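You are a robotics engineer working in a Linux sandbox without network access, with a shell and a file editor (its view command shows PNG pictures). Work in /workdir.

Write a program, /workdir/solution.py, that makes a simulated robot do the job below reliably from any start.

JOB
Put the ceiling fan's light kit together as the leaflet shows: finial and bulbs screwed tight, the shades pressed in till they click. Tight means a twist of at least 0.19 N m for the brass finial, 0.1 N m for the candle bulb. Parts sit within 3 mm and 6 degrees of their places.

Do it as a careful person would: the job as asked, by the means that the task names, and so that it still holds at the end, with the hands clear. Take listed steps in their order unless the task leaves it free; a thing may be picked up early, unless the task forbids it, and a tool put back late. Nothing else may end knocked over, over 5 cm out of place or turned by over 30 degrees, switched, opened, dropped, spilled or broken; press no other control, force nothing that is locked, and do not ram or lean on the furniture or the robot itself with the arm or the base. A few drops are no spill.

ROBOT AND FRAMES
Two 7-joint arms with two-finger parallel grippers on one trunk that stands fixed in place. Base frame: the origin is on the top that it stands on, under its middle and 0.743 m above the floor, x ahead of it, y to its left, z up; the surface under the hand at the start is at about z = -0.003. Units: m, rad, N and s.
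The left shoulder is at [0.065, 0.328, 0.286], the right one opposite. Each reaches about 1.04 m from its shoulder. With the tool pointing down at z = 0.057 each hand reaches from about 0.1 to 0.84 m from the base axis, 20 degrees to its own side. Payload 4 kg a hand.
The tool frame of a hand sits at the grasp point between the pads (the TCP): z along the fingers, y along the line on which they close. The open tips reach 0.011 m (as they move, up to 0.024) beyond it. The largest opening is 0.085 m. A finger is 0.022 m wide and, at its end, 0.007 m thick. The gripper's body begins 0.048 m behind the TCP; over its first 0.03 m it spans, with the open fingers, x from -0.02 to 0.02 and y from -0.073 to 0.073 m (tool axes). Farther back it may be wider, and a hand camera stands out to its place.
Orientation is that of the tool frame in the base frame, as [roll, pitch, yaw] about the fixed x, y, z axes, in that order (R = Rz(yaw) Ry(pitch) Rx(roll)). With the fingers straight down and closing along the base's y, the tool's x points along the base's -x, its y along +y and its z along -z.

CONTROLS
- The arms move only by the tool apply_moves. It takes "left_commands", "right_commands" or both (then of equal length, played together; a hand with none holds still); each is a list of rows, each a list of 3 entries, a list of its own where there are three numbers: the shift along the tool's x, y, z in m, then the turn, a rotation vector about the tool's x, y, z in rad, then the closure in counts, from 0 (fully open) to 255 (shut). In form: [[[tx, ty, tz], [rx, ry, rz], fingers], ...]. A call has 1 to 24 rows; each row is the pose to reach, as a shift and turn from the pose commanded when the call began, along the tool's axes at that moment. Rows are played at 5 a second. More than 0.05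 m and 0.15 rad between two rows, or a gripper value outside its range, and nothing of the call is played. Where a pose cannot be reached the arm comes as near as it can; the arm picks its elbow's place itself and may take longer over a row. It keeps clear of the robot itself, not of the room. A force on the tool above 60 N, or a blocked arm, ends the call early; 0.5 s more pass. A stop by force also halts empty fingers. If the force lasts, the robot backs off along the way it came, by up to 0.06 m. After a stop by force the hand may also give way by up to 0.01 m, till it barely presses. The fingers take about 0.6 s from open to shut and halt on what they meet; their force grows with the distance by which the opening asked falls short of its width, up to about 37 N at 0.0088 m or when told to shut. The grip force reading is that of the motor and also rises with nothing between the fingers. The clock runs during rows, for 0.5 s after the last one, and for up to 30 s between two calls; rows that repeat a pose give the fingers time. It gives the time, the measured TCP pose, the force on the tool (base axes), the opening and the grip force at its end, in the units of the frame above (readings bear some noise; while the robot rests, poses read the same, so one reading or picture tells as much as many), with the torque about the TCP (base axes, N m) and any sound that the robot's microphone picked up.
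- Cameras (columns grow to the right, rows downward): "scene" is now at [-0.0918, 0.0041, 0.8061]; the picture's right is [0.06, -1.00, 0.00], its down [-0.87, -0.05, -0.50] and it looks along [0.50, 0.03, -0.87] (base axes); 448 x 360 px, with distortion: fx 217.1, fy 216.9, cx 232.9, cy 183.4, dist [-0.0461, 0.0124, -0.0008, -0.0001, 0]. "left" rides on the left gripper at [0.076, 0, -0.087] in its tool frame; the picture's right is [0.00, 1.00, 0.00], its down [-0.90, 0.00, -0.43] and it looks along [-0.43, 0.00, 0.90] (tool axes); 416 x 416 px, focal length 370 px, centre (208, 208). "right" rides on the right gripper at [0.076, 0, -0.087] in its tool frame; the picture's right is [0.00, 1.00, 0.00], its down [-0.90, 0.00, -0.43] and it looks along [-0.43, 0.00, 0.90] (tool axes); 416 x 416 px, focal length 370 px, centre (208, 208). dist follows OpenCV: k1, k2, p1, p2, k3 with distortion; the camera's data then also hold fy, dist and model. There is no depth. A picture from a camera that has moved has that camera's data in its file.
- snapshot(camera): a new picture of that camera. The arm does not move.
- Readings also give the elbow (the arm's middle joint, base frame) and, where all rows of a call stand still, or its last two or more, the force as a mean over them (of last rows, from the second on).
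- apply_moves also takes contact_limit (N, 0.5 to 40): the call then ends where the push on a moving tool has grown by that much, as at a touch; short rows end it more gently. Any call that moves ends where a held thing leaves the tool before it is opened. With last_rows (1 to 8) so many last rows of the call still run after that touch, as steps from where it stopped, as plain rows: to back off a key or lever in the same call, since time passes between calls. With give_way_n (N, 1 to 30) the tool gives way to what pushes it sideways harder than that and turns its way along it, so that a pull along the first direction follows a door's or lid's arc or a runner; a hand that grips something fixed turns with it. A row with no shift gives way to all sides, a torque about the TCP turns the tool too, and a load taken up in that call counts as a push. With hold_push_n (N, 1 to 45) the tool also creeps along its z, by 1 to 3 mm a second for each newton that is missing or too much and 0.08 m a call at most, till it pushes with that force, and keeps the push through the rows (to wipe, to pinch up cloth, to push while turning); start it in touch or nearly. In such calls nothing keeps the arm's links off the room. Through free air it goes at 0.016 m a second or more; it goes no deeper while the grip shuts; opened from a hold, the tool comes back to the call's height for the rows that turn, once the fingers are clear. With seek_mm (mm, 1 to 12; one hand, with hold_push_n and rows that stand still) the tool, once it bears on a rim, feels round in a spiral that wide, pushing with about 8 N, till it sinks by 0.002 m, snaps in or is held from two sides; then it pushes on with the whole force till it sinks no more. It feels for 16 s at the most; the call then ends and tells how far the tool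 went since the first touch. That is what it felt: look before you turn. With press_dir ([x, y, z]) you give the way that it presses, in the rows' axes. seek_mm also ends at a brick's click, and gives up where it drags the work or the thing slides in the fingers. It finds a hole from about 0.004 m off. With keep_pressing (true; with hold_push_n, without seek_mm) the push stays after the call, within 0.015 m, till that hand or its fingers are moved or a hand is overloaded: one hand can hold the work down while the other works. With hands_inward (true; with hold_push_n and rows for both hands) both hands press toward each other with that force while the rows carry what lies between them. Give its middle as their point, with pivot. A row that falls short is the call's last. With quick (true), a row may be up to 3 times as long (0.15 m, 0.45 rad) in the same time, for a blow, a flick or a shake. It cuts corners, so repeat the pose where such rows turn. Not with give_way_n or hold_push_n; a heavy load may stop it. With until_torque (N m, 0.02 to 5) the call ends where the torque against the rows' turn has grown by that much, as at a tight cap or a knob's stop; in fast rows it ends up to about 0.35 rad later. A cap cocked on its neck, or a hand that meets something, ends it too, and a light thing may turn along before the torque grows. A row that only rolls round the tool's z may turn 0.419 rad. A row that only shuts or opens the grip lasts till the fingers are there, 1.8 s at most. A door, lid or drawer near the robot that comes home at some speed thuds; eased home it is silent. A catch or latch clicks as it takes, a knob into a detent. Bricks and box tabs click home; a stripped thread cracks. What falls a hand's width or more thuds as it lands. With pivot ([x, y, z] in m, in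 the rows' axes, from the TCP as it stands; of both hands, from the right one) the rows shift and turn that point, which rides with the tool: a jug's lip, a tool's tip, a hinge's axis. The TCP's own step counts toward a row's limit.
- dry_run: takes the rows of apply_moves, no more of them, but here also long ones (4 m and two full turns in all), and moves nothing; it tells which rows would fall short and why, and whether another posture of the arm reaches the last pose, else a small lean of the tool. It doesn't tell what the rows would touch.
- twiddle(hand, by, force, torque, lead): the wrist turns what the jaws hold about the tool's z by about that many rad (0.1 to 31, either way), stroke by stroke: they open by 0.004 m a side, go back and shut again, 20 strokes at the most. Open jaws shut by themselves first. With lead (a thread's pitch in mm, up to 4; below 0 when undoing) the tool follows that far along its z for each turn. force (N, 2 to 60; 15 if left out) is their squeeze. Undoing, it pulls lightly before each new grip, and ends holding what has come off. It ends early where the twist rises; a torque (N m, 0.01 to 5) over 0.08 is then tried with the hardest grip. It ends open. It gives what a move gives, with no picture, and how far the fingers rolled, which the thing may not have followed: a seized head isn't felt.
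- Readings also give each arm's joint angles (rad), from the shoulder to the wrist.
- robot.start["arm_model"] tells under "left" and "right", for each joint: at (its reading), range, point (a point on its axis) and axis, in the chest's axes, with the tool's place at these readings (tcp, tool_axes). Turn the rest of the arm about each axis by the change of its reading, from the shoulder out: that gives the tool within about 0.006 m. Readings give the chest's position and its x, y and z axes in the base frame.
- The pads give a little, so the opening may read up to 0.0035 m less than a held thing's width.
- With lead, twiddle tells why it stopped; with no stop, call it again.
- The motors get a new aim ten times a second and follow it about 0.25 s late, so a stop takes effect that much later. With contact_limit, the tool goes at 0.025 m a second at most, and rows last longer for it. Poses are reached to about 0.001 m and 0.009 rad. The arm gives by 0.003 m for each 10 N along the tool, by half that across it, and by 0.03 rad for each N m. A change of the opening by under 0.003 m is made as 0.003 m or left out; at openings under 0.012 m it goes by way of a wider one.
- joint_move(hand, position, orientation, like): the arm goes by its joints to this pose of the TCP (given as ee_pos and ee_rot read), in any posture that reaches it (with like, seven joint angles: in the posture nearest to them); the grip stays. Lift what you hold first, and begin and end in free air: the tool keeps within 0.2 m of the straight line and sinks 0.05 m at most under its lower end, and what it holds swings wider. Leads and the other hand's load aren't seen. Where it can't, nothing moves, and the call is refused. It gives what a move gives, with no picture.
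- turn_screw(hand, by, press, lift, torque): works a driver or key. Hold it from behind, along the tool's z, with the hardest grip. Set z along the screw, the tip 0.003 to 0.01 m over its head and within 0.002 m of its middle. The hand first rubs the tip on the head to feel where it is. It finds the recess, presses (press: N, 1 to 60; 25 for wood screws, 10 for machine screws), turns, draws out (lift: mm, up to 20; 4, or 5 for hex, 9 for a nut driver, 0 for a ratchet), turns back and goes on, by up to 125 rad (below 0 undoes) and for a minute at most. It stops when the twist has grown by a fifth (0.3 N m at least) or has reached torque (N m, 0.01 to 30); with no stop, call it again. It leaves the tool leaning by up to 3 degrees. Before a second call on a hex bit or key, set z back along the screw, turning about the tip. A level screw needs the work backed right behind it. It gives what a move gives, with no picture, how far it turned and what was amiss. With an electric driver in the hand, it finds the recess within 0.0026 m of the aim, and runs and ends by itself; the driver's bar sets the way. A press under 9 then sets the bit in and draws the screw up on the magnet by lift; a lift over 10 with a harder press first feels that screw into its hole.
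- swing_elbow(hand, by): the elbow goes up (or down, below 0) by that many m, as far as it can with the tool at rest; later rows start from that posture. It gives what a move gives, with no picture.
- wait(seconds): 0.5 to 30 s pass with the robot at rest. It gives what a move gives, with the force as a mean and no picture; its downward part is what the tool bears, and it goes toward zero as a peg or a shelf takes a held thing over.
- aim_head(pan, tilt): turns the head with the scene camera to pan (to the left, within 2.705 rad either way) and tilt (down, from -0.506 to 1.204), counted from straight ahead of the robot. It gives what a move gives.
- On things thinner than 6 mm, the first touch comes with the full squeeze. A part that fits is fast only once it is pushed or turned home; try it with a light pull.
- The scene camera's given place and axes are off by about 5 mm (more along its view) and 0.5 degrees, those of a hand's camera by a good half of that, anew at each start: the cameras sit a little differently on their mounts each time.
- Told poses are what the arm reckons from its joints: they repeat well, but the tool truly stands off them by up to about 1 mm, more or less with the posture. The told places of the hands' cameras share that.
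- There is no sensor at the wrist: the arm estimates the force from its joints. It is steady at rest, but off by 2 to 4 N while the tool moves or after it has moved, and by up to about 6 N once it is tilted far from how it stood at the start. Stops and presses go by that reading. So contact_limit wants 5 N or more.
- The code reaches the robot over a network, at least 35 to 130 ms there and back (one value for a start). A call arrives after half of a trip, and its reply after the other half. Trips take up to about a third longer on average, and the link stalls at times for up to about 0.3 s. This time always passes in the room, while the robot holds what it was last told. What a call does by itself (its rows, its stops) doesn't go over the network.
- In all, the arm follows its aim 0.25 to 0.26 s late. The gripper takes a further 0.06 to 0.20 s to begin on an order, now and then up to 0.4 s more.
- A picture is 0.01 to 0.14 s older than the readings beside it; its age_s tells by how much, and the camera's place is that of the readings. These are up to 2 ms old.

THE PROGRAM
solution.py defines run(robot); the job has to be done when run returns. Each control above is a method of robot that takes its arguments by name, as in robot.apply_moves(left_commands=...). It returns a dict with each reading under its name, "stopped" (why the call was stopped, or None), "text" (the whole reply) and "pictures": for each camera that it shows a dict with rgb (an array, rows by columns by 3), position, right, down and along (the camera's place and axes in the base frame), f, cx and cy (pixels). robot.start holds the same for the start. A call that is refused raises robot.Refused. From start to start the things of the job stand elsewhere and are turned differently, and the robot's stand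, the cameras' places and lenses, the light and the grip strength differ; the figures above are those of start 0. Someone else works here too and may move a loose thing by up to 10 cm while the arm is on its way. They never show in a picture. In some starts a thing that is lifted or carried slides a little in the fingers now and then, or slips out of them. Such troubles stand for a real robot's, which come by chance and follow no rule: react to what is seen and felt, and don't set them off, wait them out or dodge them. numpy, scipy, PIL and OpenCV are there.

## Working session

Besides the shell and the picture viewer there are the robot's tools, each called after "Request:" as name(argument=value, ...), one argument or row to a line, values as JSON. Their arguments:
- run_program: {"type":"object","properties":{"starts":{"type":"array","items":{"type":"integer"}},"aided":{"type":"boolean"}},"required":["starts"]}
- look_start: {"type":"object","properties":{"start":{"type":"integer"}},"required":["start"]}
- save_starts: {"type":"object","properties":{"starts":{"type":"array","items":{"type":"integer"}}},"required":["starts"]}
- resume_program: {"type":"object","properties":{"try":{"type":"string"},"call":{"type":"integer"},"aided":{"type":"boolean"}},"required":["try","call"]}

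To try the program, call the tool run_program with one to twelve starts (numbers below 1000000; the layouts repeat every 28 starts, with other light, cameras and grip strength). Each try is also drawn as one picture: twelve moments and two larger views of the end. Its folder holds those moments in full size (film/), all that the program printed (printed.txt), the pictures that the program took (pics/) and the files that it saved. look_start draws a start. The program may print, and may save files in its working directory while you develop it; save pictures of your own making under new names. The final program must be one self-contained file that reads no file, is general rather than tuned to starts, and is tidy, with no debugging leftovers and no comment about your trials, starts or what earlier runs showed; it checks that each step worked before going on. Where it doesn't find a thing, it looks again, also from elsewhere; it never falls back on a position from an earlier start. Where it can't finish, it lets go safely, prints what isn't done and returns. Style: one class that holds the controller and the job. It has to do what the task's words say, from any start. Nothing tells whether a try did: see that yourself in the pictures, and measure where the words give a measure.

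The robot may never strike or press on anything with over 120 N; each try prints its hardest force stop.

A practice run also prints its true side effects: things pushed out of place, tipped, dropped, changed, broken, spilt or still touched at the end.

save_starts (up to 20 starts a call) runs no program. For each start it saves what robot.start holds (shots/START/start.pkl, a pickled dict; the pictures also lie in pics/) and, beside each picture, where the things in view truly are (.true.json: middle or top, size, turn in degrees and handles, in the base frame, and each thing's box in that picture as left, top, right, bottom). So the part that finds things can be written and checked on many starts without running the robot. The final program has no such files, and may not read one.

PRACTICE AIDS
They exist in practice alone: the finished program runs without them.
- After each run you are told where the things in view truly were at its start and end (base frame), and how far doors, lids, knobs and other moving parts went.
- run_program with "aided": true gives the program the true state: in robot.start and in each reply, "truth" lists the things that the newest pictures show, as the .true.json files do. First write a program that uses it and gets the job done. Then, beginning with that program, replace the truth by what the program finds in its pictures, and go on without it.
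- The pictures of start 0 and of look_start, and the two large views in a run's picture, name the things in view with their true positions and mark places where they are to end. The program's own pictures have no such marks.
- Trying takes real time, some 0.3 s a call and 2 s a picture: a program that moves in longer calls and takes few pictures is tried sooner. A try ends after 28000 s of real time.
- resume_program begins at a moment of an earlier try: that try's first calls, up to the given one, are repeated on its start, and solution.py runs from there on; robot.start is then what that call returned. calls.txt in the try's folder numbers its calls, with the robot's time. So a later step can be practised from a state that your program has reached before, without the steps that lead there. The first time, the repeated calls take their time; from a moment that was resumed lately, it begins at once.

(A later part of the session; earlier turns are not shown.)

```bash
cd /workdir && cat src/c_see.py src/d_find.py
```

```text
    # ------------------------------------------------------------------ shapes

    def thing(self, kind, p, R):
        return Record(kind=kind, p=np.array(p, float), R=R, score=0.0)

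    def things(self, but=None):
        return [t for t in self.fixed + self.loose + [self.fitter, self.leaflet] if t is not None and t is not but]

    def height(self, kind):
        return SECTION[kind][:, 1].max() * self.scale if kind in SECTION else 0.1

    def radius(self, kind):
        return SECTION[kind][:, 0].max() * self.scale

    def middle(self, thing):
        return thing.p + thing.R[:, 2] * self.height(thing.kind) / 2

    def seat(self, index, rise=0.0, fitter=None):
        """A point on the axis of cup 0 to 3, or of the stud (None), in the kit's own scale."""
        fitter = fitter or self.fitter
        out = 0 if index is None else CUP_CIRCLE * level(index * np.pi / 2)
        return fitter.p + fitter.R @ (out + rise * UP) * self.scale

    def solids(self, thing):
        """The solids of revolution, as (section, origin, axes), that make up a thing."""
        if thing.kind == 'fitter':
            parts = [('hub', None, 0)] + [('cup', k, 0) for k in range(4)]
            parts += [(kind, k, rise) for (kind, k), rise in self.mounted.items()]
            return [(SECTION[kind] * self.scale, self.seat(k, rise, thing), thing.R)
                    for kind, k, rise in parts]
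        scale = 1 if thing.kind in ('column', 'mast') else self.scale
        return [(SECTION[thing.kind] * scale, thing.p, thing.R)] if thing.kind in SECTION else []

    def seated(self, kind, index):
        return self.thing(kind, self.seat(index, self.mounted[kind, index]), self.fitter.R)

    def load(self, hand):
        """What a hand holds, in the base frame."""
        (p, R), part = self.pose(hand), self.held[hand]
        return self.thing(part.kind, p + R @ part.p, R @ part.R)

    def as_held(self, part, p, R):
        return self.thing(part.kind, R.T @ (part.p - p), R.T @ part.R)

    def marks(self, thing):
        """A few points spread over a thing, to tell how well it is in sight."""
        if thing.kind == 'fitter':
            return np.array([self.seat(index, 0.06, thing) for index in (None, 0, 1, 2, 3)])
        axis = np.linspace(thing.p, 2 * self.middle(thing) - thing.p, 3)
        return (axis[:, None] + 0.7 * self.radius(thing.kind) * level(around(5)) @ thing.R.T).reshape(-1, 3)

    def gaps(self, balls, things):
        """How far each ball keeps clear of the things, up to ROOM."""
        points, radii = balls[..., :3].reshape(-1, 3), balls[..., 3].ravel()
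        gap = np.full(len(points), ROOM)
        for thing in things:
            if thing.kind == 'leaflet':
                x, y, z = ((points - thing.p) @ thing.R).T
                ways = np.array([np.abs(x) - LEAFLET[1, 0], beyond(LEAFLET_STAND, y, z)])
                away = np.linalg.norm(np.maximum(ways, 0), axis=0) + np.minimum(ways.max(0), 0)
                gap = np.minimum(gap, away - radii - 0.01)
            for section, p, R in self.solids(thing):
                near = np.flatnonzero(cdist([p], points)[0] < np.hypot(*section.T).max() + radii + ROOM)
                x, y, h = ((points[near] - p) @ R).T
                gap[near] = np.minimum(gap[near], beyond(section, np.hypot(x, y), h) - radii[near])
        return gap.reshape(balls.shape[:-1])

    def cones(self, things):
        """All faces of the things: origins, axes, and the section's first and last points."""
        rows = [np.hstack([np.tile(np.r_[p, R[:, 2]], (len(section) - 1, 1)), section[:-1], section[1:]])
                for thing in things for section, p, R in self.solids(thing)]
        return np.split(np.vstack(rows + [np.zeros((0, 10))]), [3, 6, 8], axis=1)

    def outline(self, thing, eye, spacing):
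        """Points on the contours and creases of a thing as seen from eye, with their tangents."""
        if thing.kind == 'leaflet':
            sides = np.roll(LEAFLET, -1, 0) - LEAFLET
            points = LEAFLET + np.linspace(0.03, 0.97, 20)[:, None, None] * sides
            return points.reshape(-1, 3) @ thing.R.T + thing.p, np.tile(unit(sides), (20, 1)) @ thing.R.T
        points, tangents = [], []
        for section, p, R in self.solids(thing):
            local = R.T @ (eye - p)
            away, bearing = np.hypot(*local[:2]), np.arctan2(local[1], local[0])
            steps = np.diff(section, axis=0)
            dr, dh = unit(steps).T
            swing, base = dh * away, -dh * section[:-1, 0] - dr * (local[2] - section[:-1, 1])
            for i, (r, h) in enumerate(section[:-1]):
                if abs(base[i]) < swing[i]:
                    count = int(np.ceil(np.hypot(*steps[i]) / spacing))
                    along = section[i] + (np.arange(count)[:, None] + 0.5) / count * steps[i]
                    for out in level(bearing + np.array([-1, 1]) * np.arccos(-base[i] / swing[i])):
                        plane = np.array([out, UP]) @ R.T
                        points.append(p + along @ plane)
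                        tangents.append(np.tile([dr[i], dh[i]] @ plane, (count, 1)))
                if i == 0:
                    continue
                angles = around(max(8, int(2 * np.pi * r / spacing)))
                before, after = (swing[i - 1:i + 1, None] * np.cos(angles) + base[i - 1:i + 1, None]) > 0
                bend = np.arctan2(dr[i - 1] * dh[i] - dh[i - 1] * dr[i], dr[i - 1] * dr[i] + dh[i - 1] * dh[i])
                angles = bearing + angles[(before != after) & (bend > 0) | before & after & (bend > 0.75)]
                points.append(p + (r * level(angles) + h * UP) @ R.T)
                tangents.append(level(angles + np.pi / 2) @ R.T)
        return np.vstack(points), np.vstack(tangents)

    def hidden(self, points, eye, things, balls):
        """Which of the points the things or the balls hide from the eye."""
        rays = unit(eye - points)
        far = np.linalg.norm(eye - points, axis=1)[:, None]
        to_ball = balls[:, :3] - points[:, None]
        t = np.einsum('pbk,pk->pb', to_ball, rays)
        missed = np.sum(to_ball ** 2, 2) - t ** 2
        hit = ((missed < (balls[:, 3] + 0.002) ** 2) & (t > 0) & (t < far)).any(1)
        origin, axis, first, last = self.cones(things)
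        dr, dh = unit(last - first).T
        start = points[:, None] - origin
        h0, h1 = np.einsum('pck,ck->pc', start, axis), rays @ axis.T
        xx, xd, dd = np.sum(start ** 2, 2) - h0 ** 2, np.einsum('pck,pk->pc', start, rays) - h0 * h1, 1 - h1 ** 2
        e0, e1 = dh * first[:, 0] + dr * (h0 - first[:, 1]), dr * h1
        a, b = dh ** 2 * dd - e1 ** 2, dh ** 2 * xd - e0 * e1
        square = e0 ** 2 * dd - 2 * e0 * e1 * xd + e1 ** 2 * xx - dh ** 2 * (xx * dd - xd ** 2)
        for sign in (-1, 1):
            t = (sign * np.abs(dh) * np.sqrt(np.abs(square)) - b) / (a + 1e-15)
            r = np.sqrt(np.abs(xx + 2 * t * xd + t * t * dd)) - first[:, 0]
            h = h0 + t * h1 - first[:, 1]
            along = r * dr + h * dh
            hit |= ((np.abs(r * dh - h * dr) < 1e-6) & (along > 0) & (t > 0.003) & (t < far)
                    & (along < np.linalg.norm(last - first, axis=1))).any(1)
        return hit

    # ------------------------------------------------------------------ pictures

    def snap(self, hand):
        """A view: a hand's picture made ready for edge finding, with its camera's data."""
        picture = self.robot.snapshot(camera=hand)['pictures'][hand]
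        rgb = cv2.GaussianBlur(picture['rgb'].astype(np.float32), (0, 0), 0.8)
        at = np.array(picture['position'])
        balls = np.vstack([self.standing_balls(hand) for hand in HANDS])
        balls = balls[np.linalg.norm(balls[:, :3] - at, axis=1) > balls[:, 3] + 0.02]
        return Record(hand=hand, rgb=rgb, image=np.log(rgb + 40), ridges=None, balls=balls, at=at,
                      f=picture['f'], centre=np.array([picture['cx'], picture['cy']]) - 0.5,
                      axes=np.column_stack([picture[k] for k in ('right', 'down', 'along')]))

    def eye(self, view):
        mount = self.mount[view.hand]
        return view.at + view.axes @ mount[:3], view.axes @ turn(mount[3:])

    def project(self, view, points):
        eye, axes = self.eye(view)
        local = (points - eye) @ axes
        return local[..., :2] / np.maximum(local[..., 2:], 0.01) * view.f + view.centre

    @staticmethod
    def inside(view, pixels):
        return ((pixels > 2) & (pixels < np.array(view.rgb.shape[1::-1]) - 3)).all(-1)

    @staticmethod
    def sample(image, pixels):
        return cv2.remap(image, pixels.astype(np.float32), None, cv2.INTER_LINEAR,
                         borderMode=cv2.BORDER_REPLICATE)

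    def contour(self, thing, view, others, pitch=5):
        """The outline's points that a view shows: in space, in pixels, and their normals there."""
        eye = self.eye(view)[0]
        points, tangents = self.outline(thing, eye, pitch * np.linalg.norm(eye - self.middle(thing)) / view.f)
        pixels = self.project(view, points)
        normals = unit(self.project(view, points + 1e-4 * tangents) - pixels)[:, ::-1] * [1, -1]
        seen = self.inside(view, pixels)
        seen[seen] = ~self.hidden(points[seen], eye, [thing] + [t for t in others if t is not thing], view.balls)
        return points[seen], pixels[seen], normals[seen]

    def edges(self, view, pixels, normals, reach):
        """How far along each normal the likeliest edge lies, and how clear it is (0 to 1)."""
        steps = np.arange(-np.ceil(reach) - 1, np.ceil(reach) + 1.1, 0.5)
        line = pixels[:, None] + steps[:, None] * normals[:, None]
        side = normals[:, None, ::-1] * [1, -1]
        left, right = self.sample(view.image, line - side), self.sample(view.image, line + side)
        both = (left + right) / 2
        slope = np.linalg.norm(both[:, 2:] - both[:, :-2], axis=2)
        askew = np.linalg.norm(right - left, axis=2)[:, 2:-2] / 2
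        before, peak, after = slope[:, :-2], slope[:, 1:-1], slope[:, 2:]
        clear = np.maximum(peak - 1.5 * askew - 0.005, 0) * (peak >= before) * (peak >= after)
        clear /= clear + 0.025
        best = np.arange(len(pixels)), np.argmax(clear * np.exp(-0.5 * (steps[2:-2] / reach) ** 2), 1)
        shift = 0.25 * (before - after)[best] / np.minimum((before - 2 * peak + after)[best], -1e-6)
        return steps[2:-2][best[1]] + np.clip(shift, -0.25, 0.25), clear[best]

    def match(self, thing, views, others):
        """The share of a thing's outline that lies on edges in the views."""
        marks = [np.zeros(6)]
        for view in views:
            _, pixels, normals = self.contour(thing, view, others, 3)
            if len(pixels):
                slack = 0.8 + 0.0007 * view.f / np.linalg.norm(view.at - thing.p)
                off, clear = self.edges(view, pixels, normals, slack)
                marks.append(clear * np.exp(-0.5 * (off / slack) ** 2))
        return float(np.concatenate(marks).mean())

    def fit(self, free, views, others, widest=6, calibrate=False):
        """Moves things till their outlines lie on the views' edges.

        free pairs each thing with how far it is likely to be off along and about its own axes.
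        Edges are sought within widest pixels at first, then ever nearer. Each view may be off a
        little as a whole, since the arm is. With calibrate, the cameras' mounts and the kit's
        scale are fitted too.
        """
        things = [thing for thing, _ in free]
        others = things + [t for t in others if all(t is not u for u in things)]
        first_view, first_mount = 6 * len(free), 6 * len(free) + 3 * len(views)
        loose = np.r_[np.ravel([spread for _, spread in free]), np.full(3 * len(views), 0.0005),
                      np.r_[np.tile([0.003, 0.003, 0.006, 0.006, 0.006, 0.006], 2), 0.04] * calibrate]
        moved = np.zeros(len(loose))
        if calibrate:
            moved[first_mount:] = np.r_[self.mount['left'], self.mount['right'], self.scale - 1] / loose[first_mount:]
        views = [Record(**vars(view)) for view in views]
        for reach in [r for r in (10, 8, 7, 6, 4, 3, 2, 1.5) if r <= widest]:
            rows, offs, weights = [], [], []
            for (i, thing), (j, view) in itertools.product(enumerate(things), enumerate(views)):
                points, pixels, normals = self.contour(thing, view, others, 4)
                if not len(points):
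                    continue
                off, clear = self.edges(view, pixels, normals, reach)
                eye, axes = self.eye(view)
                local = (points - eye) @ axes
                pull = np.column_stack([normals, -np.sum(normals * local[:, :2], 1) / local[:, 2]])
                pull *= view.f / local[:, 2:]
                world = pull @ axes.T
                row = np.zeros((len(points), len(loose)))
                row[:, 6 * i:6 * i + 3] = world @ thing.R
                row[:, 6 * i + 3:6 * i + 6] = np.cross(points - self.middle(thing), world) @ thing.R
                row[:, first_view + 3 * j:first_view + 3 * j + 3] = -world
                k = first_mount + 6 * (view.hand == 'right')
                row[:, k:k + 6] = -np.hstack([pull, np.cross(local, pull)])
                row[:, -1] = np.sum(world * (points - thing.p), 1)
                rows.append(row * loose)
                offs.append(off)
                weights.append(clear)
            if not rows:
                return
            rows, offs, weights = np.vstack(rows), np.concatenate(offs), np.concatenate(weights)
            step = np.zeros(len(loose))
            for spread in np.array([1, 0.6, 0.4, 0.3, 0.3]) * reach:
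                weighted = rows.T * (weights / (1 + ((offs - rows @ step) / spread) ** 2) ** 2 / reach)
                step = np.linalg.solve(weighted @ rows + np.eye(len(loose)), weighted @ offs - moved)
            moved += step
            step *= loose
            for thing, change in zip(things, step[:first_view].reshape(-1, 6)):
                middle = self.middle(thing) + thing.R @ change[:3]
                thing.R = thing.R @ turn(change[3:])
                thing.p = thing.p + middle - self.middle(thing)
            for view, change in zip(views, step[first_view:first_mount].reshape(-1, 3)):
                view.at = view.at + change
            for hand, change in zip(HANDS, step[first_mount:-1].reshape(2, 6)):
                self.mount[hand] = self.mount[hand] + change
            self.scale *= 1 + step[-1]

    def refit(self, thing, views, others, twists=(), shifts=(), spread=None):
        """Fits a thing from where it is taken to be, and from there turned or shifted; keeps the best."""
        middle, half = self.middle(thing), self.height(thing.kind) / 2
        trials = [self.thing(thing.kind, thing.p + shift, thing.R) for shift in (0, *shifts)]
        trials += [self.thing(thing.kind, middle - half * R[:, 2], R) for R in (turn(t) @ thing.R for t in twists)]
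        others = [t for t in others if t is not thing]
        for trial in trials:
            self.fit([(trial, spread or SPREAD[thing.kind])], views, others,
                     6 if thing.kind in SECTION else 10, calibrate=self.fitter is None)
            trial.score = self.match(trial, views, others)
        best = max(trials, key=lambda t: t.score)
        if best.score > SEEN:
            vars(thing).update(vars(best))
        return best.score > SEEN

    # ------------------------------------------------------------------ finding things

    def ridges(self, view):
        """For twelve directions, how clear an edge across that direction lies near each pixel."""
        if view.ridges is None:
            dx, dy = (cv2.Sobel(view.image, cv2.CV_32F, *order, scale=0.125) for order in ((1, 0), (0, 1)))
            slope = np.array([np.linalg.norm(dx * np.cos(a) + dy * np.sin(a), axis=2) for a in around(24)[:12]])
            clear = np.maximum(slope - 1.5 * np.roll(slope, 6, 0) - 0.005, 0).astype(np.float32)
            view.ridges = np.array([cv2.GaussianBlur(cv2.dilate(c / (c + 0.04), None), (0, 0), 1) for c in clear])
        return view.ridges

    def rests(self, kind):
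        """The ways a thing may rest: the height of its middle over the table, and its axes."""
        half = self.height(kind) / 2
        if kind in ('fitter', 'leaflet'):
            alike = kind == 'fitter' and all(index is None for _, index in self.mounted)
            return [(half, spins(120)[:30 if alike else 120])]
        rests = [(half + 0.005, [np.eye(3)])]
        for rise, slope in {'finial': [(0.016, 0)], 'shade': [(0.039, 0.2)],
                            'bulb': [(0.02, 0), (0.024, 0.45), (0.024, -0.45)]}.get(kind, []):
            rests.append((rise, [frame(level(a) + slope * UP, UP) for a in around(30)]))
        return rests

    def coloured_like(self, kind, view, middles):
        """Whether the view shows that kind's colour at these places: how blue it is tells most."""
        def colours(points):
            pixels = self.project(view, points)
            return self.sample(view.rgb, pixels), self.inside(view, pixels).all(1)
        spread, least, most = {'bulb': (0.007, 0.72, 1), 'shade': (0.02, 0, 0.38), 'cover': (0.022, 0, 0.55),
                               'finial': (0.008, 0, 0.55), 'holder': (0.0095, 0.25, 0.8),
                               'fitter': (0.025, 0, 0.6), 'leaflet': (0.08, 0.55, 1)}[kind]
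        middles = middles[:, None] + (kind == 'holder') * self.height(kind) / 2 * UP
        rgb, good = colours(middles + spread * level(around(7)))
        blue = np.percentile(rgb[..., 2] / (rgb.max(2) + 1), 85 if kind == 'leaflet' else 50, 1)
        light = np.median(rgb.max(2), 1)
        if kind == 'holder':
            good &= colours(middles)[0][:, 0].max(1) < 0.65 * light
        return good & (blue >= least) & (blue <= most) & (light > (130 if kind == 'bulb' else 35))

    def guesses(self, kind, view, centre, span):
        """Poses near the centre in which a thing's outline meets the view's edges, best first."""
        step = 0.003 if kind in SECTION else 0.006
        tile = np.stack(np.meshgrid(*[np.arange(-20, 20) * step] * 2, [0]), -1).reshape(-1, 3)
        count = int(np.ceil(span / (20 * step)))
        corners = (np.arange(count) - (count - 1) / 2) * 40 * step
        ridges, eye, found = self.ridges(view), self.eye(view)[0], []
        for x, y, (rise, turns) in itertools.product(corners, corners, self.rests(kind)):
            middle = np.array([centre[0] + x, centre[1] + y, self.table + rise])
            shifts = tile[self.coloured_like(kind, view, middle + tile)]
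            for R in turns if len(shifts) else []:
                if kind == 'leaflet' and R[:, 1] @ (self.fitter.p - middle) < 0:
                    continue
                thing = self.thing(kind, middle - R[:, 2] * self.height(kind) / 2, R)
                points, tangents = self.outline(thing, eye, 0.008 if kind in ('fitter', 'shade') else 0.003)
                keep = np.flatnonzero(~self.hidden(points, eye, [thing], NO_BALLS))
                keep = keep[::max(1, len(keep) // (80 if kind == 'fitter' else 32))]
                along = self.project(view, points[keep] + 1e-4 * tangents[keep]) - self.project(view, points[keep])
                way = np.round(np.arctan2(-along[:, 0], along[:, 1]) / np.pi * 12).astype(int) % 12
                pixels = self.project(view, points[keep] + shifts[:, None])
                seen = self.inside(view, pixels)
                pixels = ((pixels + 0.5) * seen[..., None]).astype(int)
                scores = np.mean(ridges[way, pixels[..., 1], pixels[..., 0]] * seen, 1)
                while scores.max() > 0.25:
                    best = shifts[scores.argmax()]
                    found.append((scores.max(), self.thing(kind, thing.p + best, R)))
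                    scores[np.linalg.norm(shifts - best, axis=1) < 8 * step] = 0
        return [thing for _, thing in sorted(found, key=lambda pair: -pair[0])]

    def overlap(self, one, two):
        """Whether two things would have to share their room."""
        def core(thing):
            return np.array([np.r_[self.middle(thing) + k * self.height(thing.kind) * thing.R[:, 2], 0.005]
                             for k in (-0.2, 0, 0.2)])
        if {one.kind, two.kind} == {'holder', 'bulb'} or np.linalg.norm(one.p - two.p) > 0.3:
            return False
        return any(a.kind != 'leaflet' and self.gaps(core(a), [b]).min() < 0 for a, b in ((one, two), (two, one)))

    def in_sight(self, thing, view, others):
        marks = self.marks(thing)
        hidden = self.hidden(marks, view.at, [t for t in others if t is not thing], view.balls)
        return np.mean(self.inside(view, self.project(view, marks)) & ~hidden) > 0.55

    def find(self, kind, views, centre, span, known):
        """The things of a kind that the views show near the centre, besides the known ones."""
        tried, fitted = [], []
        for guess in itertools.chain(*itertools.zip_longest(*[self.guesses(kind, v, centre, span) for v in views])):
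            if guess is None or len(fitted) >= 16:
                continue
            heading = guess.R[:, 2 if kind in SECTION else 0]
            if any(np.linalg.norm(self.middle(guess) - p) < 0.015 and heading @ z > 0.5 for p, z in tried):
                continue
            tried.append((self.middle(guess), heading))
            if not any(self.overlap(guess, other) for other in known):
                self.refit(guess, views, known)
                fitted.append(guess)
        found = []
        for thing in sorted(fitted, key=lambda t: -t.score):
            if thing.score > SEEN and not any(self.overlap(thing, other) for other in known + found):
                shown = [self.coloured_like(kind, view, self.middle(thing)[None])[0] for view in views
                         if kind == 'leaflet' or self.in_sight(thing, view, known)]
                if shown and np.mean(shown) >= 0.5:
                    found.append(thing)
        return found

    # ------------------------------------------------------------------ looking

    def look(self, hands, marks, distance, slope, views=(), but=None):
        """A new view of the marks from about that distance and slope, and from a side not seen yet."""
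        target = marks.mean(0)
        slopes = np.repeat([0.3, 0.55, 0.8, 1.05, 1.3], 20)
        ways = np.cos(slopes)[:, None] * level(np.tile(around(20), 5)) + np.outer(np.sin(slopes), UP)
        worth = self.random.normal(0, 0.2, len(ways)) - 14 * (slopes - slope) ** 2
        for view in views:
            alike = ways @ unit(view.at - target)
            worth -= 6 * alike ** 2 + 20 * alike ** 12
        way, roll, farther = (grid.ravel() for grid in np.meshgrid(range(len(ways)), range(6), [1, 1.25, 1.6]))
        R = np.array([frame(-w, UP) for w in ways])[way] @ spins(12)[2 * roll + 1] @ CAMERA_AXES.T
        p = target + distance * farther[:, None] * ways[way] - R @ CAMERA_AT
        offers = []
        for hand in hands:
            balls = self.standing_balls(OTHER[hand])
            hidden = np.array([self.hidden(marks, target + distance * w, self.things(but), balls).mean() for w in ways])
            q, merit = self.stances(hand, [p], R, OPEN, alone=False, overlap=0.005 - ROOM)
            offers.append((hand, q, merit + (worth - 12 * hidden)[way] - 6 * (farther - 1)))
        hand, q, merit = max(offers, key=lambda offer: offer[2].max())
        self.travel(hand, q, merit)
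        self.grip(hand, OPEN)
        return self.snap(hand)

    def look_twice(self, hands, marks, distance, slope, but=None):
        first = self.look(hands, marks, distance, slope, but=but)
        return [first, self.look([first.hand], marks, distance, slope, [first], but)]

    def free_hands(self):
        return [hand for hand in HANDS if not self.held[hand]]

    def lacking(self, kind):
        """How many things of a kind are not accounted for."""
        known = [t.kind for t in self.loose + list(self.held.values()) if t] + [k for k, _ in self.mounted]
        return len(SEATS.get(kind, SEATS['bulb'])) - known.count(kind)

    def review(self, views, centre, span):
        """Brings the list of loose things up to date with what the views show."""
        for thing in list(self.loose):
            if all(self.in_sight(thing, view, self.things()) for view in views):
                if not self.refit(thing, views, self.things()):
                    self.forget(thing)
        for kind in ('cover', 'shade', 'bulb', 'holder', 'finial'):
            if self.lacking(kind):
                self.loose += self.find(kind, views, centre, span, self.things())[:self.lacking(kind)]

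    def forget(self, thing):
        self.loose = [t for t in self.loose if t is not thing]
        self.hints.append(thing.p)

    def search(self, kinds, spots):
        """Looks over the table, spot by spot, till all things of these kinds are found."""
        for spot in spots:
            if not any(self.lacking(kind) for kind in kinds):
                return
            centre = np.r_[spot[:2], self.table]
            views = self.look_twice(self.free_hands(), centre + 0.12 * level(around(8)), 0.47, 1.35)
            self.review(views, centre, 0.24)
            self.park(views[0].hand)

    def find_one(self, kind, views, centre, span):
        for thing in self.find(kind, views, centre, span, self.fixed):
            return thing
        raise RuntimeError(f'the {kind} is not to be seen')

    def get_ready(self):
        """Finds the fitter, the leaflet and the parts, and trues both cameras on the fitter."""
        for hand in HANDS:
            p, R = self.pose(hand)
            self.move(hand, np.r_[p[:2], max(p[2], ALOFT + 0.09)], R)
        for hand in sorted(HANDS, key=lambda each: -abs(self.pose(each)[0][1])):
            self.park(hand)
        self.fitter, self.leaflet, self.floor, views = None, None, ALOFT, []
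        for hand in HANDS:
            views += [self.look([hand], self.random.normal(spot, 0.05, (8, 3)), 0.78, slope)
                      for spot, slope in (((0.5, 0.05, 0), 1.25), ((0.5, -0.15, 0.1), 1.05))]
            self.park(hand)
        self.fitter = self.find_one('fitter', views[::2], (0.5, 0.05), 0.24)
        self.fit([(self.fitter, [0.01, 0.01, 0.006, 0, 0, 0.1])], views, self.fixed, 10, calibrate=True)
        self.leaflet = self.find_one('leaflet', views, self.fitter.p, 0.36)
        self.floor = 0.09
        for hand in HANDS:
            for distance, slope in ((0.33, 0.6), (0.24, 1.3), (0.27, 0.7)):
                views.append(self.look([hand], self.marks(self.fitter), distance, slope,
                                       [view for view in views[4:] if view.hand == hand], self.fitter))
            self.park(hand)
        self.fit([(self.fitter, [0.01, 0.01, 0.01, 0, 0, 0.1])], views, self.fixed, 10, calibrate=True)
        if self.match(self.fitter, views, self.fixed) < SEEN:
            raise RuntimeError('the views of the fitter do not agree')
        self.table = self.floor = self.fitter.p[2]
        self.search(SEATS, SEARCH_SPOTS[:3])
```

```bash
cd /workdir && cat src/e_job.py
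```

```text
    # ------------------------------------------------------------------ fetching a part

    def span(self, kind):
        """The opening with which the fingers pass a part."""
        return GRIP[kind].width * self.scale + (0.016 if kind == 'shade' else 0.009)

    def grasps(self, part):
        """Ways to take a part where it lies: TCPs, tool axes, their worth, and how each holds it."""
        grip = GRIP[part.kind]
        lean, side, spin = (grid.ravel() for grid in np.meshgrid(np.radians(grip.leans), [0, np.pi], around(48)))
        spun = part.R @ turn(np.outer(spin, UP))
        R = spun @ turn([0, grip.flare, 0]) @ turn(np.outer(lean, [1, 0, 0])) @ turn(np.outer(side, UP)) @ DOWN_AXES
        lean, side, spun, R = (values[R[:, 2, 2] < -0.3] for values in (lean, side, spun, R))
        touch = part.p + spun @ [grip.out, 0, grip.up] * self.scale
        across, depth = PAD_SPOTS.T
        spots = np.column_stack([across, 0 * across, tip_reach(grip.width * self.scale) - depth])
        p = touch[:, None] - np.einsum('nij,sj->nsi', R, spots)
        local = hand_balls(self.span(part.kind))
        points = p[:, :, None] + np.einsum('nij,bj->nbi', R, local[:, :3])[:, None]
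        balls = np.concatenate([points, np.broadcast_to(local[:, 3:], points.shape[:-1] + (1,))], -1)
        r, h = SECTION[part.kind].T * self.scale
        lowest = np.min(part.p[2] + h * part.R[2, 2] - r * np.hypot(*part.R[:2, 2]))
        ground = np.clip(lowest, self.table + 0.004, self.table + 0.006)
        gap = np.min([self.gaps(balls, self.things(part)), self.gaps(balls, [part]) + 0.002,
                      balls[..., 2] - balls[..., 3] - ground], axis=(0, 3))
        worth = 1000 * (np.minimum(depth, 0.009 - 0.7 * np.abs(across)) + 0.15 * depth
                        + 1.6 * np.minimum(gap, 0.003) + 0.15 * np.minimum(gap, 0.01))
        best = np.arange(len(R)), worth.argmax(1)
        return p[best], R, worth[best] - 2 * lean ** 2 + 4 * -R[:, 2, 2], list(zip(lean, side))

    def seatings(self, hand, held):
        """Rates the ways to lower a held part into a free seat: postures, merits, seats and tool axes."""
        rise = RISE[held.kind]
        seats = [index for index in SEATS[held.kind] if (held.kind, index) not in self.mounted for _ in range(24)]
        R = np.tile(spins(24) @ held.R.T, (len(seats) // 24, 1, 1))
        feet = np.array([self.seat(index) for index in seats])
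        stops = [feet + height * self.scale * UP - R @ held.p for height in (CARRY, rise.top + 0.015, rise.dropped)]
        q, merit = self.stances(hand, stops + [stops[-1] - 0.05 * R[..., 2]], R, self.span(held.kind))
        remote = np.linalg.norm(feet - self.arms['right'].base, axis=1)
        return q, merit + 10 * (remote - remote.max()), seats, R

    def plan(self, part):
        """The best way to take a part; one from which it can't go straight to a seat counts far less."""
        p, R, worth, holds = self.grasps(part)
        best = Record(worth=-np.inf, part=part, direct=False)
        for hand in HANDS:
            q, merit = self.stances(hand, [p - BACK * R[..., 2], p, p + 0.08 * UP], R, self.span(part.kind), overlap=0.006)
            onward = {}
            for i in np.argsort(-merit - worth):
                if merit[i] + worth[i] > best.worth and holds[i] not in onward:
                    onward[holds[i]] = self.seatings(hand, self.as_held(part, p[i], R[i]))[1].max()
                    total = merit[i] + worth[i] + max(onward[holds[i]], -14)
                    if total > best.worth:
                        best = Record(worth=total, part=part, hand=hand, q=q[i], held=self.as_held(part, p[i], R[i]),
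                                      direct=np.isfinite(onward[holds[i]]))
        return best

    def fetch(self, kind):
        """Takes up a part of that kind, and tells with which hand."""
        if all(t.kind != kind for t in self.loose):
            self.search([kind], self.hints[:-3:-1] + list(SEARCH_SPOTS + self.random.normal(0, 0.02, 3)))
        plans = [self.plan(part) for part in self.loose if part.kind == kind]
        if not plans:
            raise RuntimeError(f'no {kind} is to be seen')
        plan = max(plans, key=lambda each: each.worth)
        part = plan.part
        hands = [plan.hand] if np.isfinite(plan.worth) else HANDS
        self.park(OTHER[hands[0]])
        views = self.look_twice(hands, self.marks(part), 0.18 + self.height(kind) / 2, 0.9, part)
        self.review(views, part.p, 0.12)
        pivot = unit(np.cross(part.R[:, 2], UP))
        if all(t is not part for t in self.loose):
            return None
        self.refit(part, views, self.things(), np.outer([0.4, -0.4, np.pi], pivot))
        plan = self.plan(part)
        if not np.isfinite(plan.worth):
            self.forget(part)
            raise RuntimeError(f'no hand can get at the {kind}')
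        hand = plan.hand
        self.park(OTHER[hand])
        self.grip(hand, self.span(kind))
        self.travel(hand, [plan.q])
        view = self.snap(hand)
        if not self.refit(part, views + [view], self.things()) or self.match(part, [view], self.things()) < SEEN - 0.1:
            self.forget(part)
            return None
        R = part.R @ plan.held.R.T
        p = part.p - R @ plan.held.p
        self.move(hand, p - 0.03 * R[..., 2], R)
        self.forget(part)
        if self.move(hand, p, R, step=0.005, contact_limit=TOUCH):
            self.move(hand, self.pose(hand)[0] - 0.002 * R[..., 2], R)
        if np.linalg.norm(self.pose(hand)[0] - p) > 0.006:
            raise RuntimeError(f'the fingers did not get round the {kind}')
        self.grip(hand, 0)
        self.held[hand] = self.as_held(part, *self.pose(hand))
        self.check_grip(hand)
        self.move(hand, self.pose(hand)[0] + 0.06 * UP, R, step=0.012)
        return hand

    def put_down(self, hand):
        """Lays what a hand holds on a clear spot, if it can so that a better grip is to be had."""
        held = self.held[hand]
        self.park(OTHER[hand])
        spots = np.array([(x, y, self.table) for x in np.arange(0.15, 0.8, 0.04) for y in np.arange(-0.25, 0.26, 0.04)])
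        room = self.gaps(np.column_stack([spots + 0.02 * UP, np.full(len(spots), 0.1)]), self.things())
        spots = spots[np.argsort(-room + self.random.normal(0, 0.005, len(room)))[:6]]
        lays = [self.thing(held.kind, spot + rise * UP - R[:, 2] * self.height(held.kind) / 2, R)
                for spot in spots for rise, turns in self.rests(held.kind)[held.kind == 'bulb':2] for R in turns[::2]]
        R = np.vstack([lay.R @ spins(12) @ held.R.T for lay in lays])
        p = np.repeat([lay.p for lay in lays], 12, 0) - R @ held.p
        q, merit = self.stances(hand, [p + 0.06 * UP, p], R, self.span(held.kind))
        merit -= 10 * np.abs(R[:, 2, 1])
        for i in np.argsort(-merit.reshape(-1, 12).max(1))[:16]:
            if self.plan(lays[i]).direct:
                merit[12 * i:12 * i + 12] += 20
                break
        i = self.travel(hand, q, merit)
        self.move(hand, p[i] + 0.02 * UP, R[i])
        self.move(hand, p[i] - 0.015 * UP, R[i], step=0.003, contact_limit=TOUCH)
        self.hints.append(p[i])
        self.let_go(hand, self.span(held.kind))

    def let_go(self, hand, width):
        self.held[hand] = None
        self.grip(hand, width)
        p, R = self.pose(hand)
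        self.move(hand, p - BACK * R[..., 2], R, step=0.015)

    # ------------------------------------------------------------------ setting a part in

    def check_fitter(self, views, others=()):
        before = self.fitter.p = np.r_[self.fitter.p[:2], self.table]
        if not self.refit(self.fitter, views, self.things() + list(others)) or np.linalg.norm(self.fitter.p - before) > 0.01:
            raise RuntimeError('the fitter is not where it was')

    def measure_load(self, hand, views):
        """Finds anew how a part sits in the fingers, together with the fitter under it."""
        part, R = self.load(hand), self.pose(hand)[1]
        part.R = frame(part.R[:, 2], R[:, 1])
        spread = [0.0015, 0.004, 0.004, 0.1, 0.05 if part.kind in ('bulb', 'shade') else 0.01, 0]
        self.check_fitter(views, [part])
        for pivots, slides in (([0.25, -0.25], np.outer([0.006, -0.006], UP)),
                               ([0.5, -0.5, 0.8, -0.8], 0.01 * level(around(8)) @ R[:, [0, 2, 1]].T)):
            if self.refit(part, views, self.things(), np.outer(pivots, R[:, 1]), slides, spread):
                self.fit([(part, np.array(spread) / 3), (self.fitter, SPREAD['fitter'])], views, self.things(), 3)
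                self.held[hand] = self.as_held(part, *self.pose(hand))
                return part
        raise RuntimeError(f'the {part.kind} is not to be made out in the hand')

    def carry(self, hand, point, **limits):
        """Takes the lower end of the held part straight to a point, with the part upright."""
        R = righting(self.load(hand).R[:, 2]) @ self.pose(hand)[1]
        return self.move(hand, point - R @ self.held[hand].p, R, **limits)

    def has_dropped(self, part, index):
        rise = RISE[part.kind]
        off = part.p - self.seat(index, (rise.rim + rise.dropped) / 2)
        return off[2] < 0 and np.hypot(*off[:2]) < 0.004

    def set_in(self, hand):
        """Lowers the held part into a seat while the other hand watches, and lets go once it is in."""
        kind, watcher = self.held[hand].kind, OTHER[hand]
        rise = RISE[kind]
        q, merit, seats, _ = self.seatings(hand, self.held[hand])
        if not np.isfinite(merit.max()):
            return self.put_down(hand)
        index, self.clicked = seats[self.travel(hand, q, merit)], False
        balls, down = self.standing_balls(hand, self.held[hand]), (rise.dropped - CARRY) * self.scale * UP
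        shifts = [*np.linspace(0, down, 4), down - BACK * self.pose(hand)[1][:, 2]]
        self.claimed[hand] = np.vstack([balls + np.r_[shift, 0.01] for shift in shifts])
        self.check_fitter([self.look([watcher], self.marks(self.fitter), 0.38, 0.7, but=self.fitter)])
        for attempt in range(3):
            self.carry(hand, self.seat(index, rise.top + 0.016))
            views = self.look_twice([watcher], self.marks(self.load(hand))[:10], 0.17 + self.height(kind) / 2, 0.5)
            self.measure_load(hand, views + [self.snap(hand)])
            for shift in [0 * UP, *0.0014 * attempt * level(around(6) + attempt)][:7 if attempt else 1]:
                self.carry(hand, self.seat(index, rise.top + 0.008) + shift)
                self.carry(hand, self.seat(index, rise.top + 0.004) + shift)
                if kind == 'shade':
                    self.carry(hand, self.seat(index, rise.rim + 0.008) + shift, step=0.005, contact_limit=TOUCH)
                self.carry(hand, self.seat(index, rise.dropped - 0.002) + shift, step=0.003, contact_limit=TOUCH)
                if self.has_dropped(self.load(hand), index) and self.seen_dropped(self.load(hand), index, watcher):
                    self.let_go(hand, self.span(kind))
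                    self.mounted[kind, index] = rise.dropped
                    if not self.seen_dropped(self.seated(kind, index), index, watcher):
                        raise RuntimeError(f'the {kind} did not stay in its seat')
                    self.claimed[hand] = NO_BALLS
                    return None
                self.carry(hand, np.r_[self.load(hand).p[:2], self.seat(index, rise.top + 0.008)[2]], step=0.01)
        raise RuntimeError(f'the {kind} does not go in')

    def gauge(self, part, index, views):
        """Fits the fitter and a part that stands in one of its seats; tells whether the part is there."""
        known = dict(self.mounted)
        self.mounted.pop((part.kind, index), None)
        try:
            self.check_fitter(views, [part])
            trials = [self.thing(part.kind, self.seat(index, height), part.R)
                      for height in sorted(set(vars(RISE[part.kind]).values()))]
            for trial in trials:
                self.fit([(trial, [0.001, 0.001, 0.003, 0.03, 0.03, 0])], views, self.things(), 4)
                trial.score = self.match(trial, views, self.things())
        finally:
            self.mounted = known
        vars(part).update(vars(max(trials, key=lambda t: t.score - 12 * min(abs(t.p[2] - part.p[2]), 0.006))))
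        return part.score > SEEN - 0.1

    def seen_dropped(self, part, index, watcher):
        return self.gauge(part, index, [self.snap(watcher)]) and self.has_dropped(part, index)

    # ------------------------------------------------------------------ making a part fast

    def overhead(self, hand, p, width, rolls):
        """For each angle of the last joint, the posture over p with the tool straight down, and a merit."""
        q, merit = self.stances(hand, [p + BACK * UP, p], spins(8) @ DOWN_AXES, width, overlap=0.01)
        merit[np.abs(q[:, 4]) > 1] = -np.inf
        q = np.tile(q[merit.argmax()], (len(rolls), 1))
        q[:, 6] = np.array(rolls) * self.arms[hand].axes[6, 2]
        return q, merit.max()

    def holds(self, hand, index):
        """Rates the ways to hold the fitter by a cup but the given one: postures, merits, cups and grips."""
        cups, bearing, lean, side = (grid.ravel() for grid in np.meshgrid(
            [k for k in range(4) if k != index], np.linspace(-1.4, 1.4, 11), np.radians([30, 45, 60, 72]), [0, np.pi]))
        R = (self.fitter.R @ turn(np.outer((cups + 1) * np.pi / 2 + bearing, UP)) @ turn(np.outer(lean, [1, 0, 0]))
             @ turn(np.outer(side, UP)) @ DOWN_AXES)
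        p = np.array([self.seat(k, 0.047) for k in cups]) - 0.01 * R[..., 2]
        width = 2 * self.radius('cup') + 0.012
        q, merit = self.stances(hand, [p - BACK * R[..., 2], p], R, width, overlap=-0.003)
        able = np.flatnonzero(np.isfinite(merit))
        claimed = self.claimed[OTHER[hand]]
        for i, balls in zip(able, self.arm_balls(hand, q[able], width) if len(able) else []):
            balls = np.vstack([balls, balls + np.r_[BACK * R[i, :, 2], 0]])
            apart = np.min(cdist(balls[:, :3], claimed[:, :3]) - balls[:, 3:] - claimed[:, 3])
            merit[i] += 100 * min(apart - 0.05, 0) if apart > 0.015 else -np.inf
        return Record(q=q, merit=merit - np.abs(bearing), p=(p - self.fitter.p) @ self.fitter.R,
                      R=self.fitter.R.T @ R, width=width)

    def hold_fitter(self, index, p, width):
        """Has one hand hold the fitter so that the other can turn freely at p; tells which that is."""
        offers = []
        for hand in HANDS:
            q, merit = self.overhead(hand, p, width, np.linspace(-STROKE / 2, STROKE / 2, 13))
            balls = self.arm_balls(hand, q, width)[:, PADS:].reshape(-1, 4)
            self.claimed[hand] = np.vstack([balls, balls - np.r_[BACK * UP, 0]])
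            holds = self.holds(OTHER[hand], index)
            offers.append((merit + holds.merit.max(), hand, q[0], holds))
        merit, hand, q, holds = max(offers, key=lambda offer: offer[0])
        helper = OTHER[hand]
        self.claimed = {hand: NO_BALLS, helper: NO_BALLS}
        if not np.isfinite(merit):
            raise RuntimeError('there is no room for both hands at the fitter')
        self.park(hand)
        self.grip(helper, holds.width)
        i = self.travel(helper, holds.q, holds.merit)
        self.check_fitter([self.snap(helper)])
        cup, R = self.fitter.p + self.fitter.R @ holds.p[i], self.fitter.R @ holds.R[i]
        self.move(helper, cup - 0.03 * R[:, 2], R)
        self.move(helper, cup, R, step=0.005, contact_limit=TOUCH)
        self.grip(helper, 0)
        if abs(self.opening(helper) - 2 * self.radius('cup')) > 0.005:
            raise RuntimeError('the fitter is not between the fingers')
        self.grip(hand, width)
        self.travel(hand, [q])
        return hand

    def roll(self, hand, axes, angle, p, sink=0.0, step=0.41, first=1, **limits):
        """Rolls the tool on the upright line through p, to that angle from the given axes."""
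        here, R = self.pose(hand)
        twist = angle - rotation_vector(axes.T @ R)[2]
        count = int(np.ceil(abs(twist) / step + 1e-6))
        shares = np.r_[np.zeros(first), np.arange(1, count + 1) / count][:24, None]
        stopped = self.play(hand, (p - here - shares * sink * UP) @ R, shares * twist * UP, **limits)
        if not stopped and shares[-1, 0] < 1:
            sunk = shares[-1, 0] * sink
            return self.roll(hand, axes, angle, p - sunk * UP, sink - sunk, step, **limits)
        return stopped

    def screw(self, kind, index):
        """Turns a part down its thread, stroke by stroke, till it is tight."""
        rise, width = RISE[kind], self.span(kind) + 0.004
        above = GRIP[kind].up + (tip_reach(GRIP[kind].width) - 0.009) / self.scale
        hand = self.hold_fitter(index, self.seat(index, rise.dropped + above), width)
        part = self.seated(kind, index)
        self.check_fitter([self.snap(hand)])
        R = frame(-UP, self.pose(hand)[1][:, 0])
        axes, height, lead = R @ turn(STROKE / 2 * UP), self.mounted[kind, index], THREAD[kind] * STROKE / (2 * np.pi)
        self.move(hand, self.seat(index, height + above + 0.03), R)
        if self.move(hand, self.seat(index, height + above), R, step=0.005, contact_limit=TOUCH):
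            raise RuntimeError(f'the fingers did not get round the {kind}')
        stops = 0
        for _ in range(int((rise.dropped - rise.home) / lead) + 7):
            sink = min(lead, height - rise.home)
            self.closure[hand] = 255
            stopped = self.roll(hand, axes, STROKE / 2, self.seat(index, height + above), sink, first=3,
                                step=0.3 if height - rise.home > 1.7 * lead else 0.14, until_torque=TIGHT)
            stops = stops + 1 if stopped else 0
            if stops == 2:
                break
            height -= sink
            self.grip(hand, width)
            self.roll(hand, axes, -STROKE / 2, self.seat(index, height + above))
        self.let_go(hand, width)
        self.let_go(OTHER[hand], 2 * self.radius('cup') + 0.012)
        self.park(hand)
        self.mounted[kind, index] = height
        views = self.look_twice([OTHER[hand]], self.marks(part), 0.22, 0.4)
        if not self.gauge(part, index, views) or part.p[2] > self.seat(index, rise.home + 0.003)[2] or stops < 2:
            raise RuntimeError(f'the {kind} is not tight')

    def press(self, kind, index):
        """Reaches into a shade, either side of its bulb, and bears on the rim with the knuckles till it clicks."""
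        width = 2 * (SHADE_MOUTH * self.scale - KNUCKLE[0])
        rim = RISE[kind].dropped + (self.height(kind) + tip_reach(width)) / self.scale
        outward = unit(self.seat(index) - self.fitter.p)
        axes = spins(24) @ DOWN_AXES
        stops = [self.seat(index, rim) + height * UP for height in (BACK, -KNUCKLE[1] / 2)]
        offers = [(hand, *self.stances(hand, stops, axes, width, overlap=0.005)) for hand in HANDS]
        hand, q, merit = max(offers, key=lambda offer: offer[2].max())
        self.park(OTHER[hand])
        R = axes[self.travel(hand, q, merit + 3 * axes[..., 0] @ outward)]
        self.grip(hand, width)
        self.check_fitter([self.snap(hand)])
        p = self.seat(index, rim)
        self.move(hand, p + 0.02 * UP, R)
        idle, pushed = self.now[hand + '_ft_force'][2], np.zeros(3)
        self.move(hand, p - KNUCKLE[1] * UP, R, step=0.005, contact_limit=2 * TOUCH)
        while not self.clicked and self.now[hand + '_ft_force'][2] - idle < HARDEST and pushed[2] < 0.045:
            step = np.r_[(p - self.pose(hand)[0])[:2], -0.003] @ R
            self.play(hand, [step / 2, step], np.zeros((2, 3)))
            pushed += step
        self.play(hand, np.linspace(0, -pushed, 5), np.zeros((5, 3)))
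        self.move(hand, p + BACK * UP, R, step=0.012)
        if not self.clicked:
            raise RuntimeError('the shade did not click')

    # ------------------------------------------------------------------ the job

    def withdraw(self):
        """Takes both hands clear of the work; a carried part stays in its hand."""
        self.claimed = {hand: NO_BALLS for hand in HANDS}
        for hand in HANDS:
            p, R = self.pose(hand)
            if self.held[hand]:
                self.move(hand, p + max(self.table + CARRY - self.load(hand).p[2], 0) * UP, R, step=0.015)
            elif self.gaps(self.standing_balls(hand)[:PADS], self.things()).min() < 0.015 or p[2] < 0.12:
                self.let_go(hand, min(self.opening(hand) + 0.01 * (self.closure[hand] == 255), OPEN))
        for hand in sorted(HANDS, key=lambda each: -self.pose(each)[0][2]):
            self.park(hand)

    def next_step(self):
        """Does what the leaflet asks for next."""
        kind = self.undone()[0]
        waiting = [index for index in SEATS[kind] if (kind, index) in self.mounted.keys() - self.done]
        if waiting:
            if kind in THREAD:
                self.screw(kind, waiting[0])
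            elif kind == 'shade' and not self.clicked:
                self.press(kind, waiting[0])
            self.mounted[kind, waiting[0]] = RISE[kind].home
            self.done.add((kind, waiting[0]))
        else:
            hand = next((hand for hand in HANDS if self.held[hand]), None) or self.fetch(kind)
            if hand:
                self.set_in(hand)

    def undone(self):
        return [kind for kind in SEATS for index in SEATS[kind] if (kind, index) not in self.done]

    def take_stock(self):
        """After a setback, sees where the fitter is and whether the part last set in is still there."""
        self.withdraw()
        views = self.look_twice(self.free_hands(), self.marks(self.fitter), 0.45, 1.2, self.fitter)
        if not self.refit(self.fitter, views, self.fixed):
            self.fitter = self.find_one('fitter', views, self.fitter.p, 0.12)
        self.park(views[0].hand)
        for kind, index in self.mounted.keys() - self.done:
            part = self.seated(kind, index)
            views = self.look_twice(self.free_hands(), self.marks(part), 0.24, 0.6)
            self.park(views[0].hand)
            if not self.gauge(part, index, views) or not self.has_dropped(part, index):
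                del self.mounted[kind, index]
                self.hints.append(part.p)

    def assemble(self):
        ready, upset, tries = False, False, 0
        while self.undone() and tries < 10:
            left = len(self.undone())
            try:
                if not ready:
                    self.get_ready()
                elif upset:
                    self.take_stock()
                ready, upset = True, False
                self.next_step()
            except (RuntimeError, self.robot.Refused) as setback:
                print(f'Setback: {setback}.')
                upset = True
            tries = tries + 1 if len(self.undone()) == left else 0
        try:
            self.withdraw()
            for hand in HANDS:
                if self.held[hand]:
                    self.put_down(hand)
                    self.park(hand)
        except (RuntimeError, self.robot.Refused) as setback:
            print(f'The hands could not be taken clear: {setback}.')
        print('Not done: ' + ', '.join(self.undone()) + '.' if self.undone() else 'The light kit is put together.')


def run(robot):
    LightKit(robot).assemble()
```

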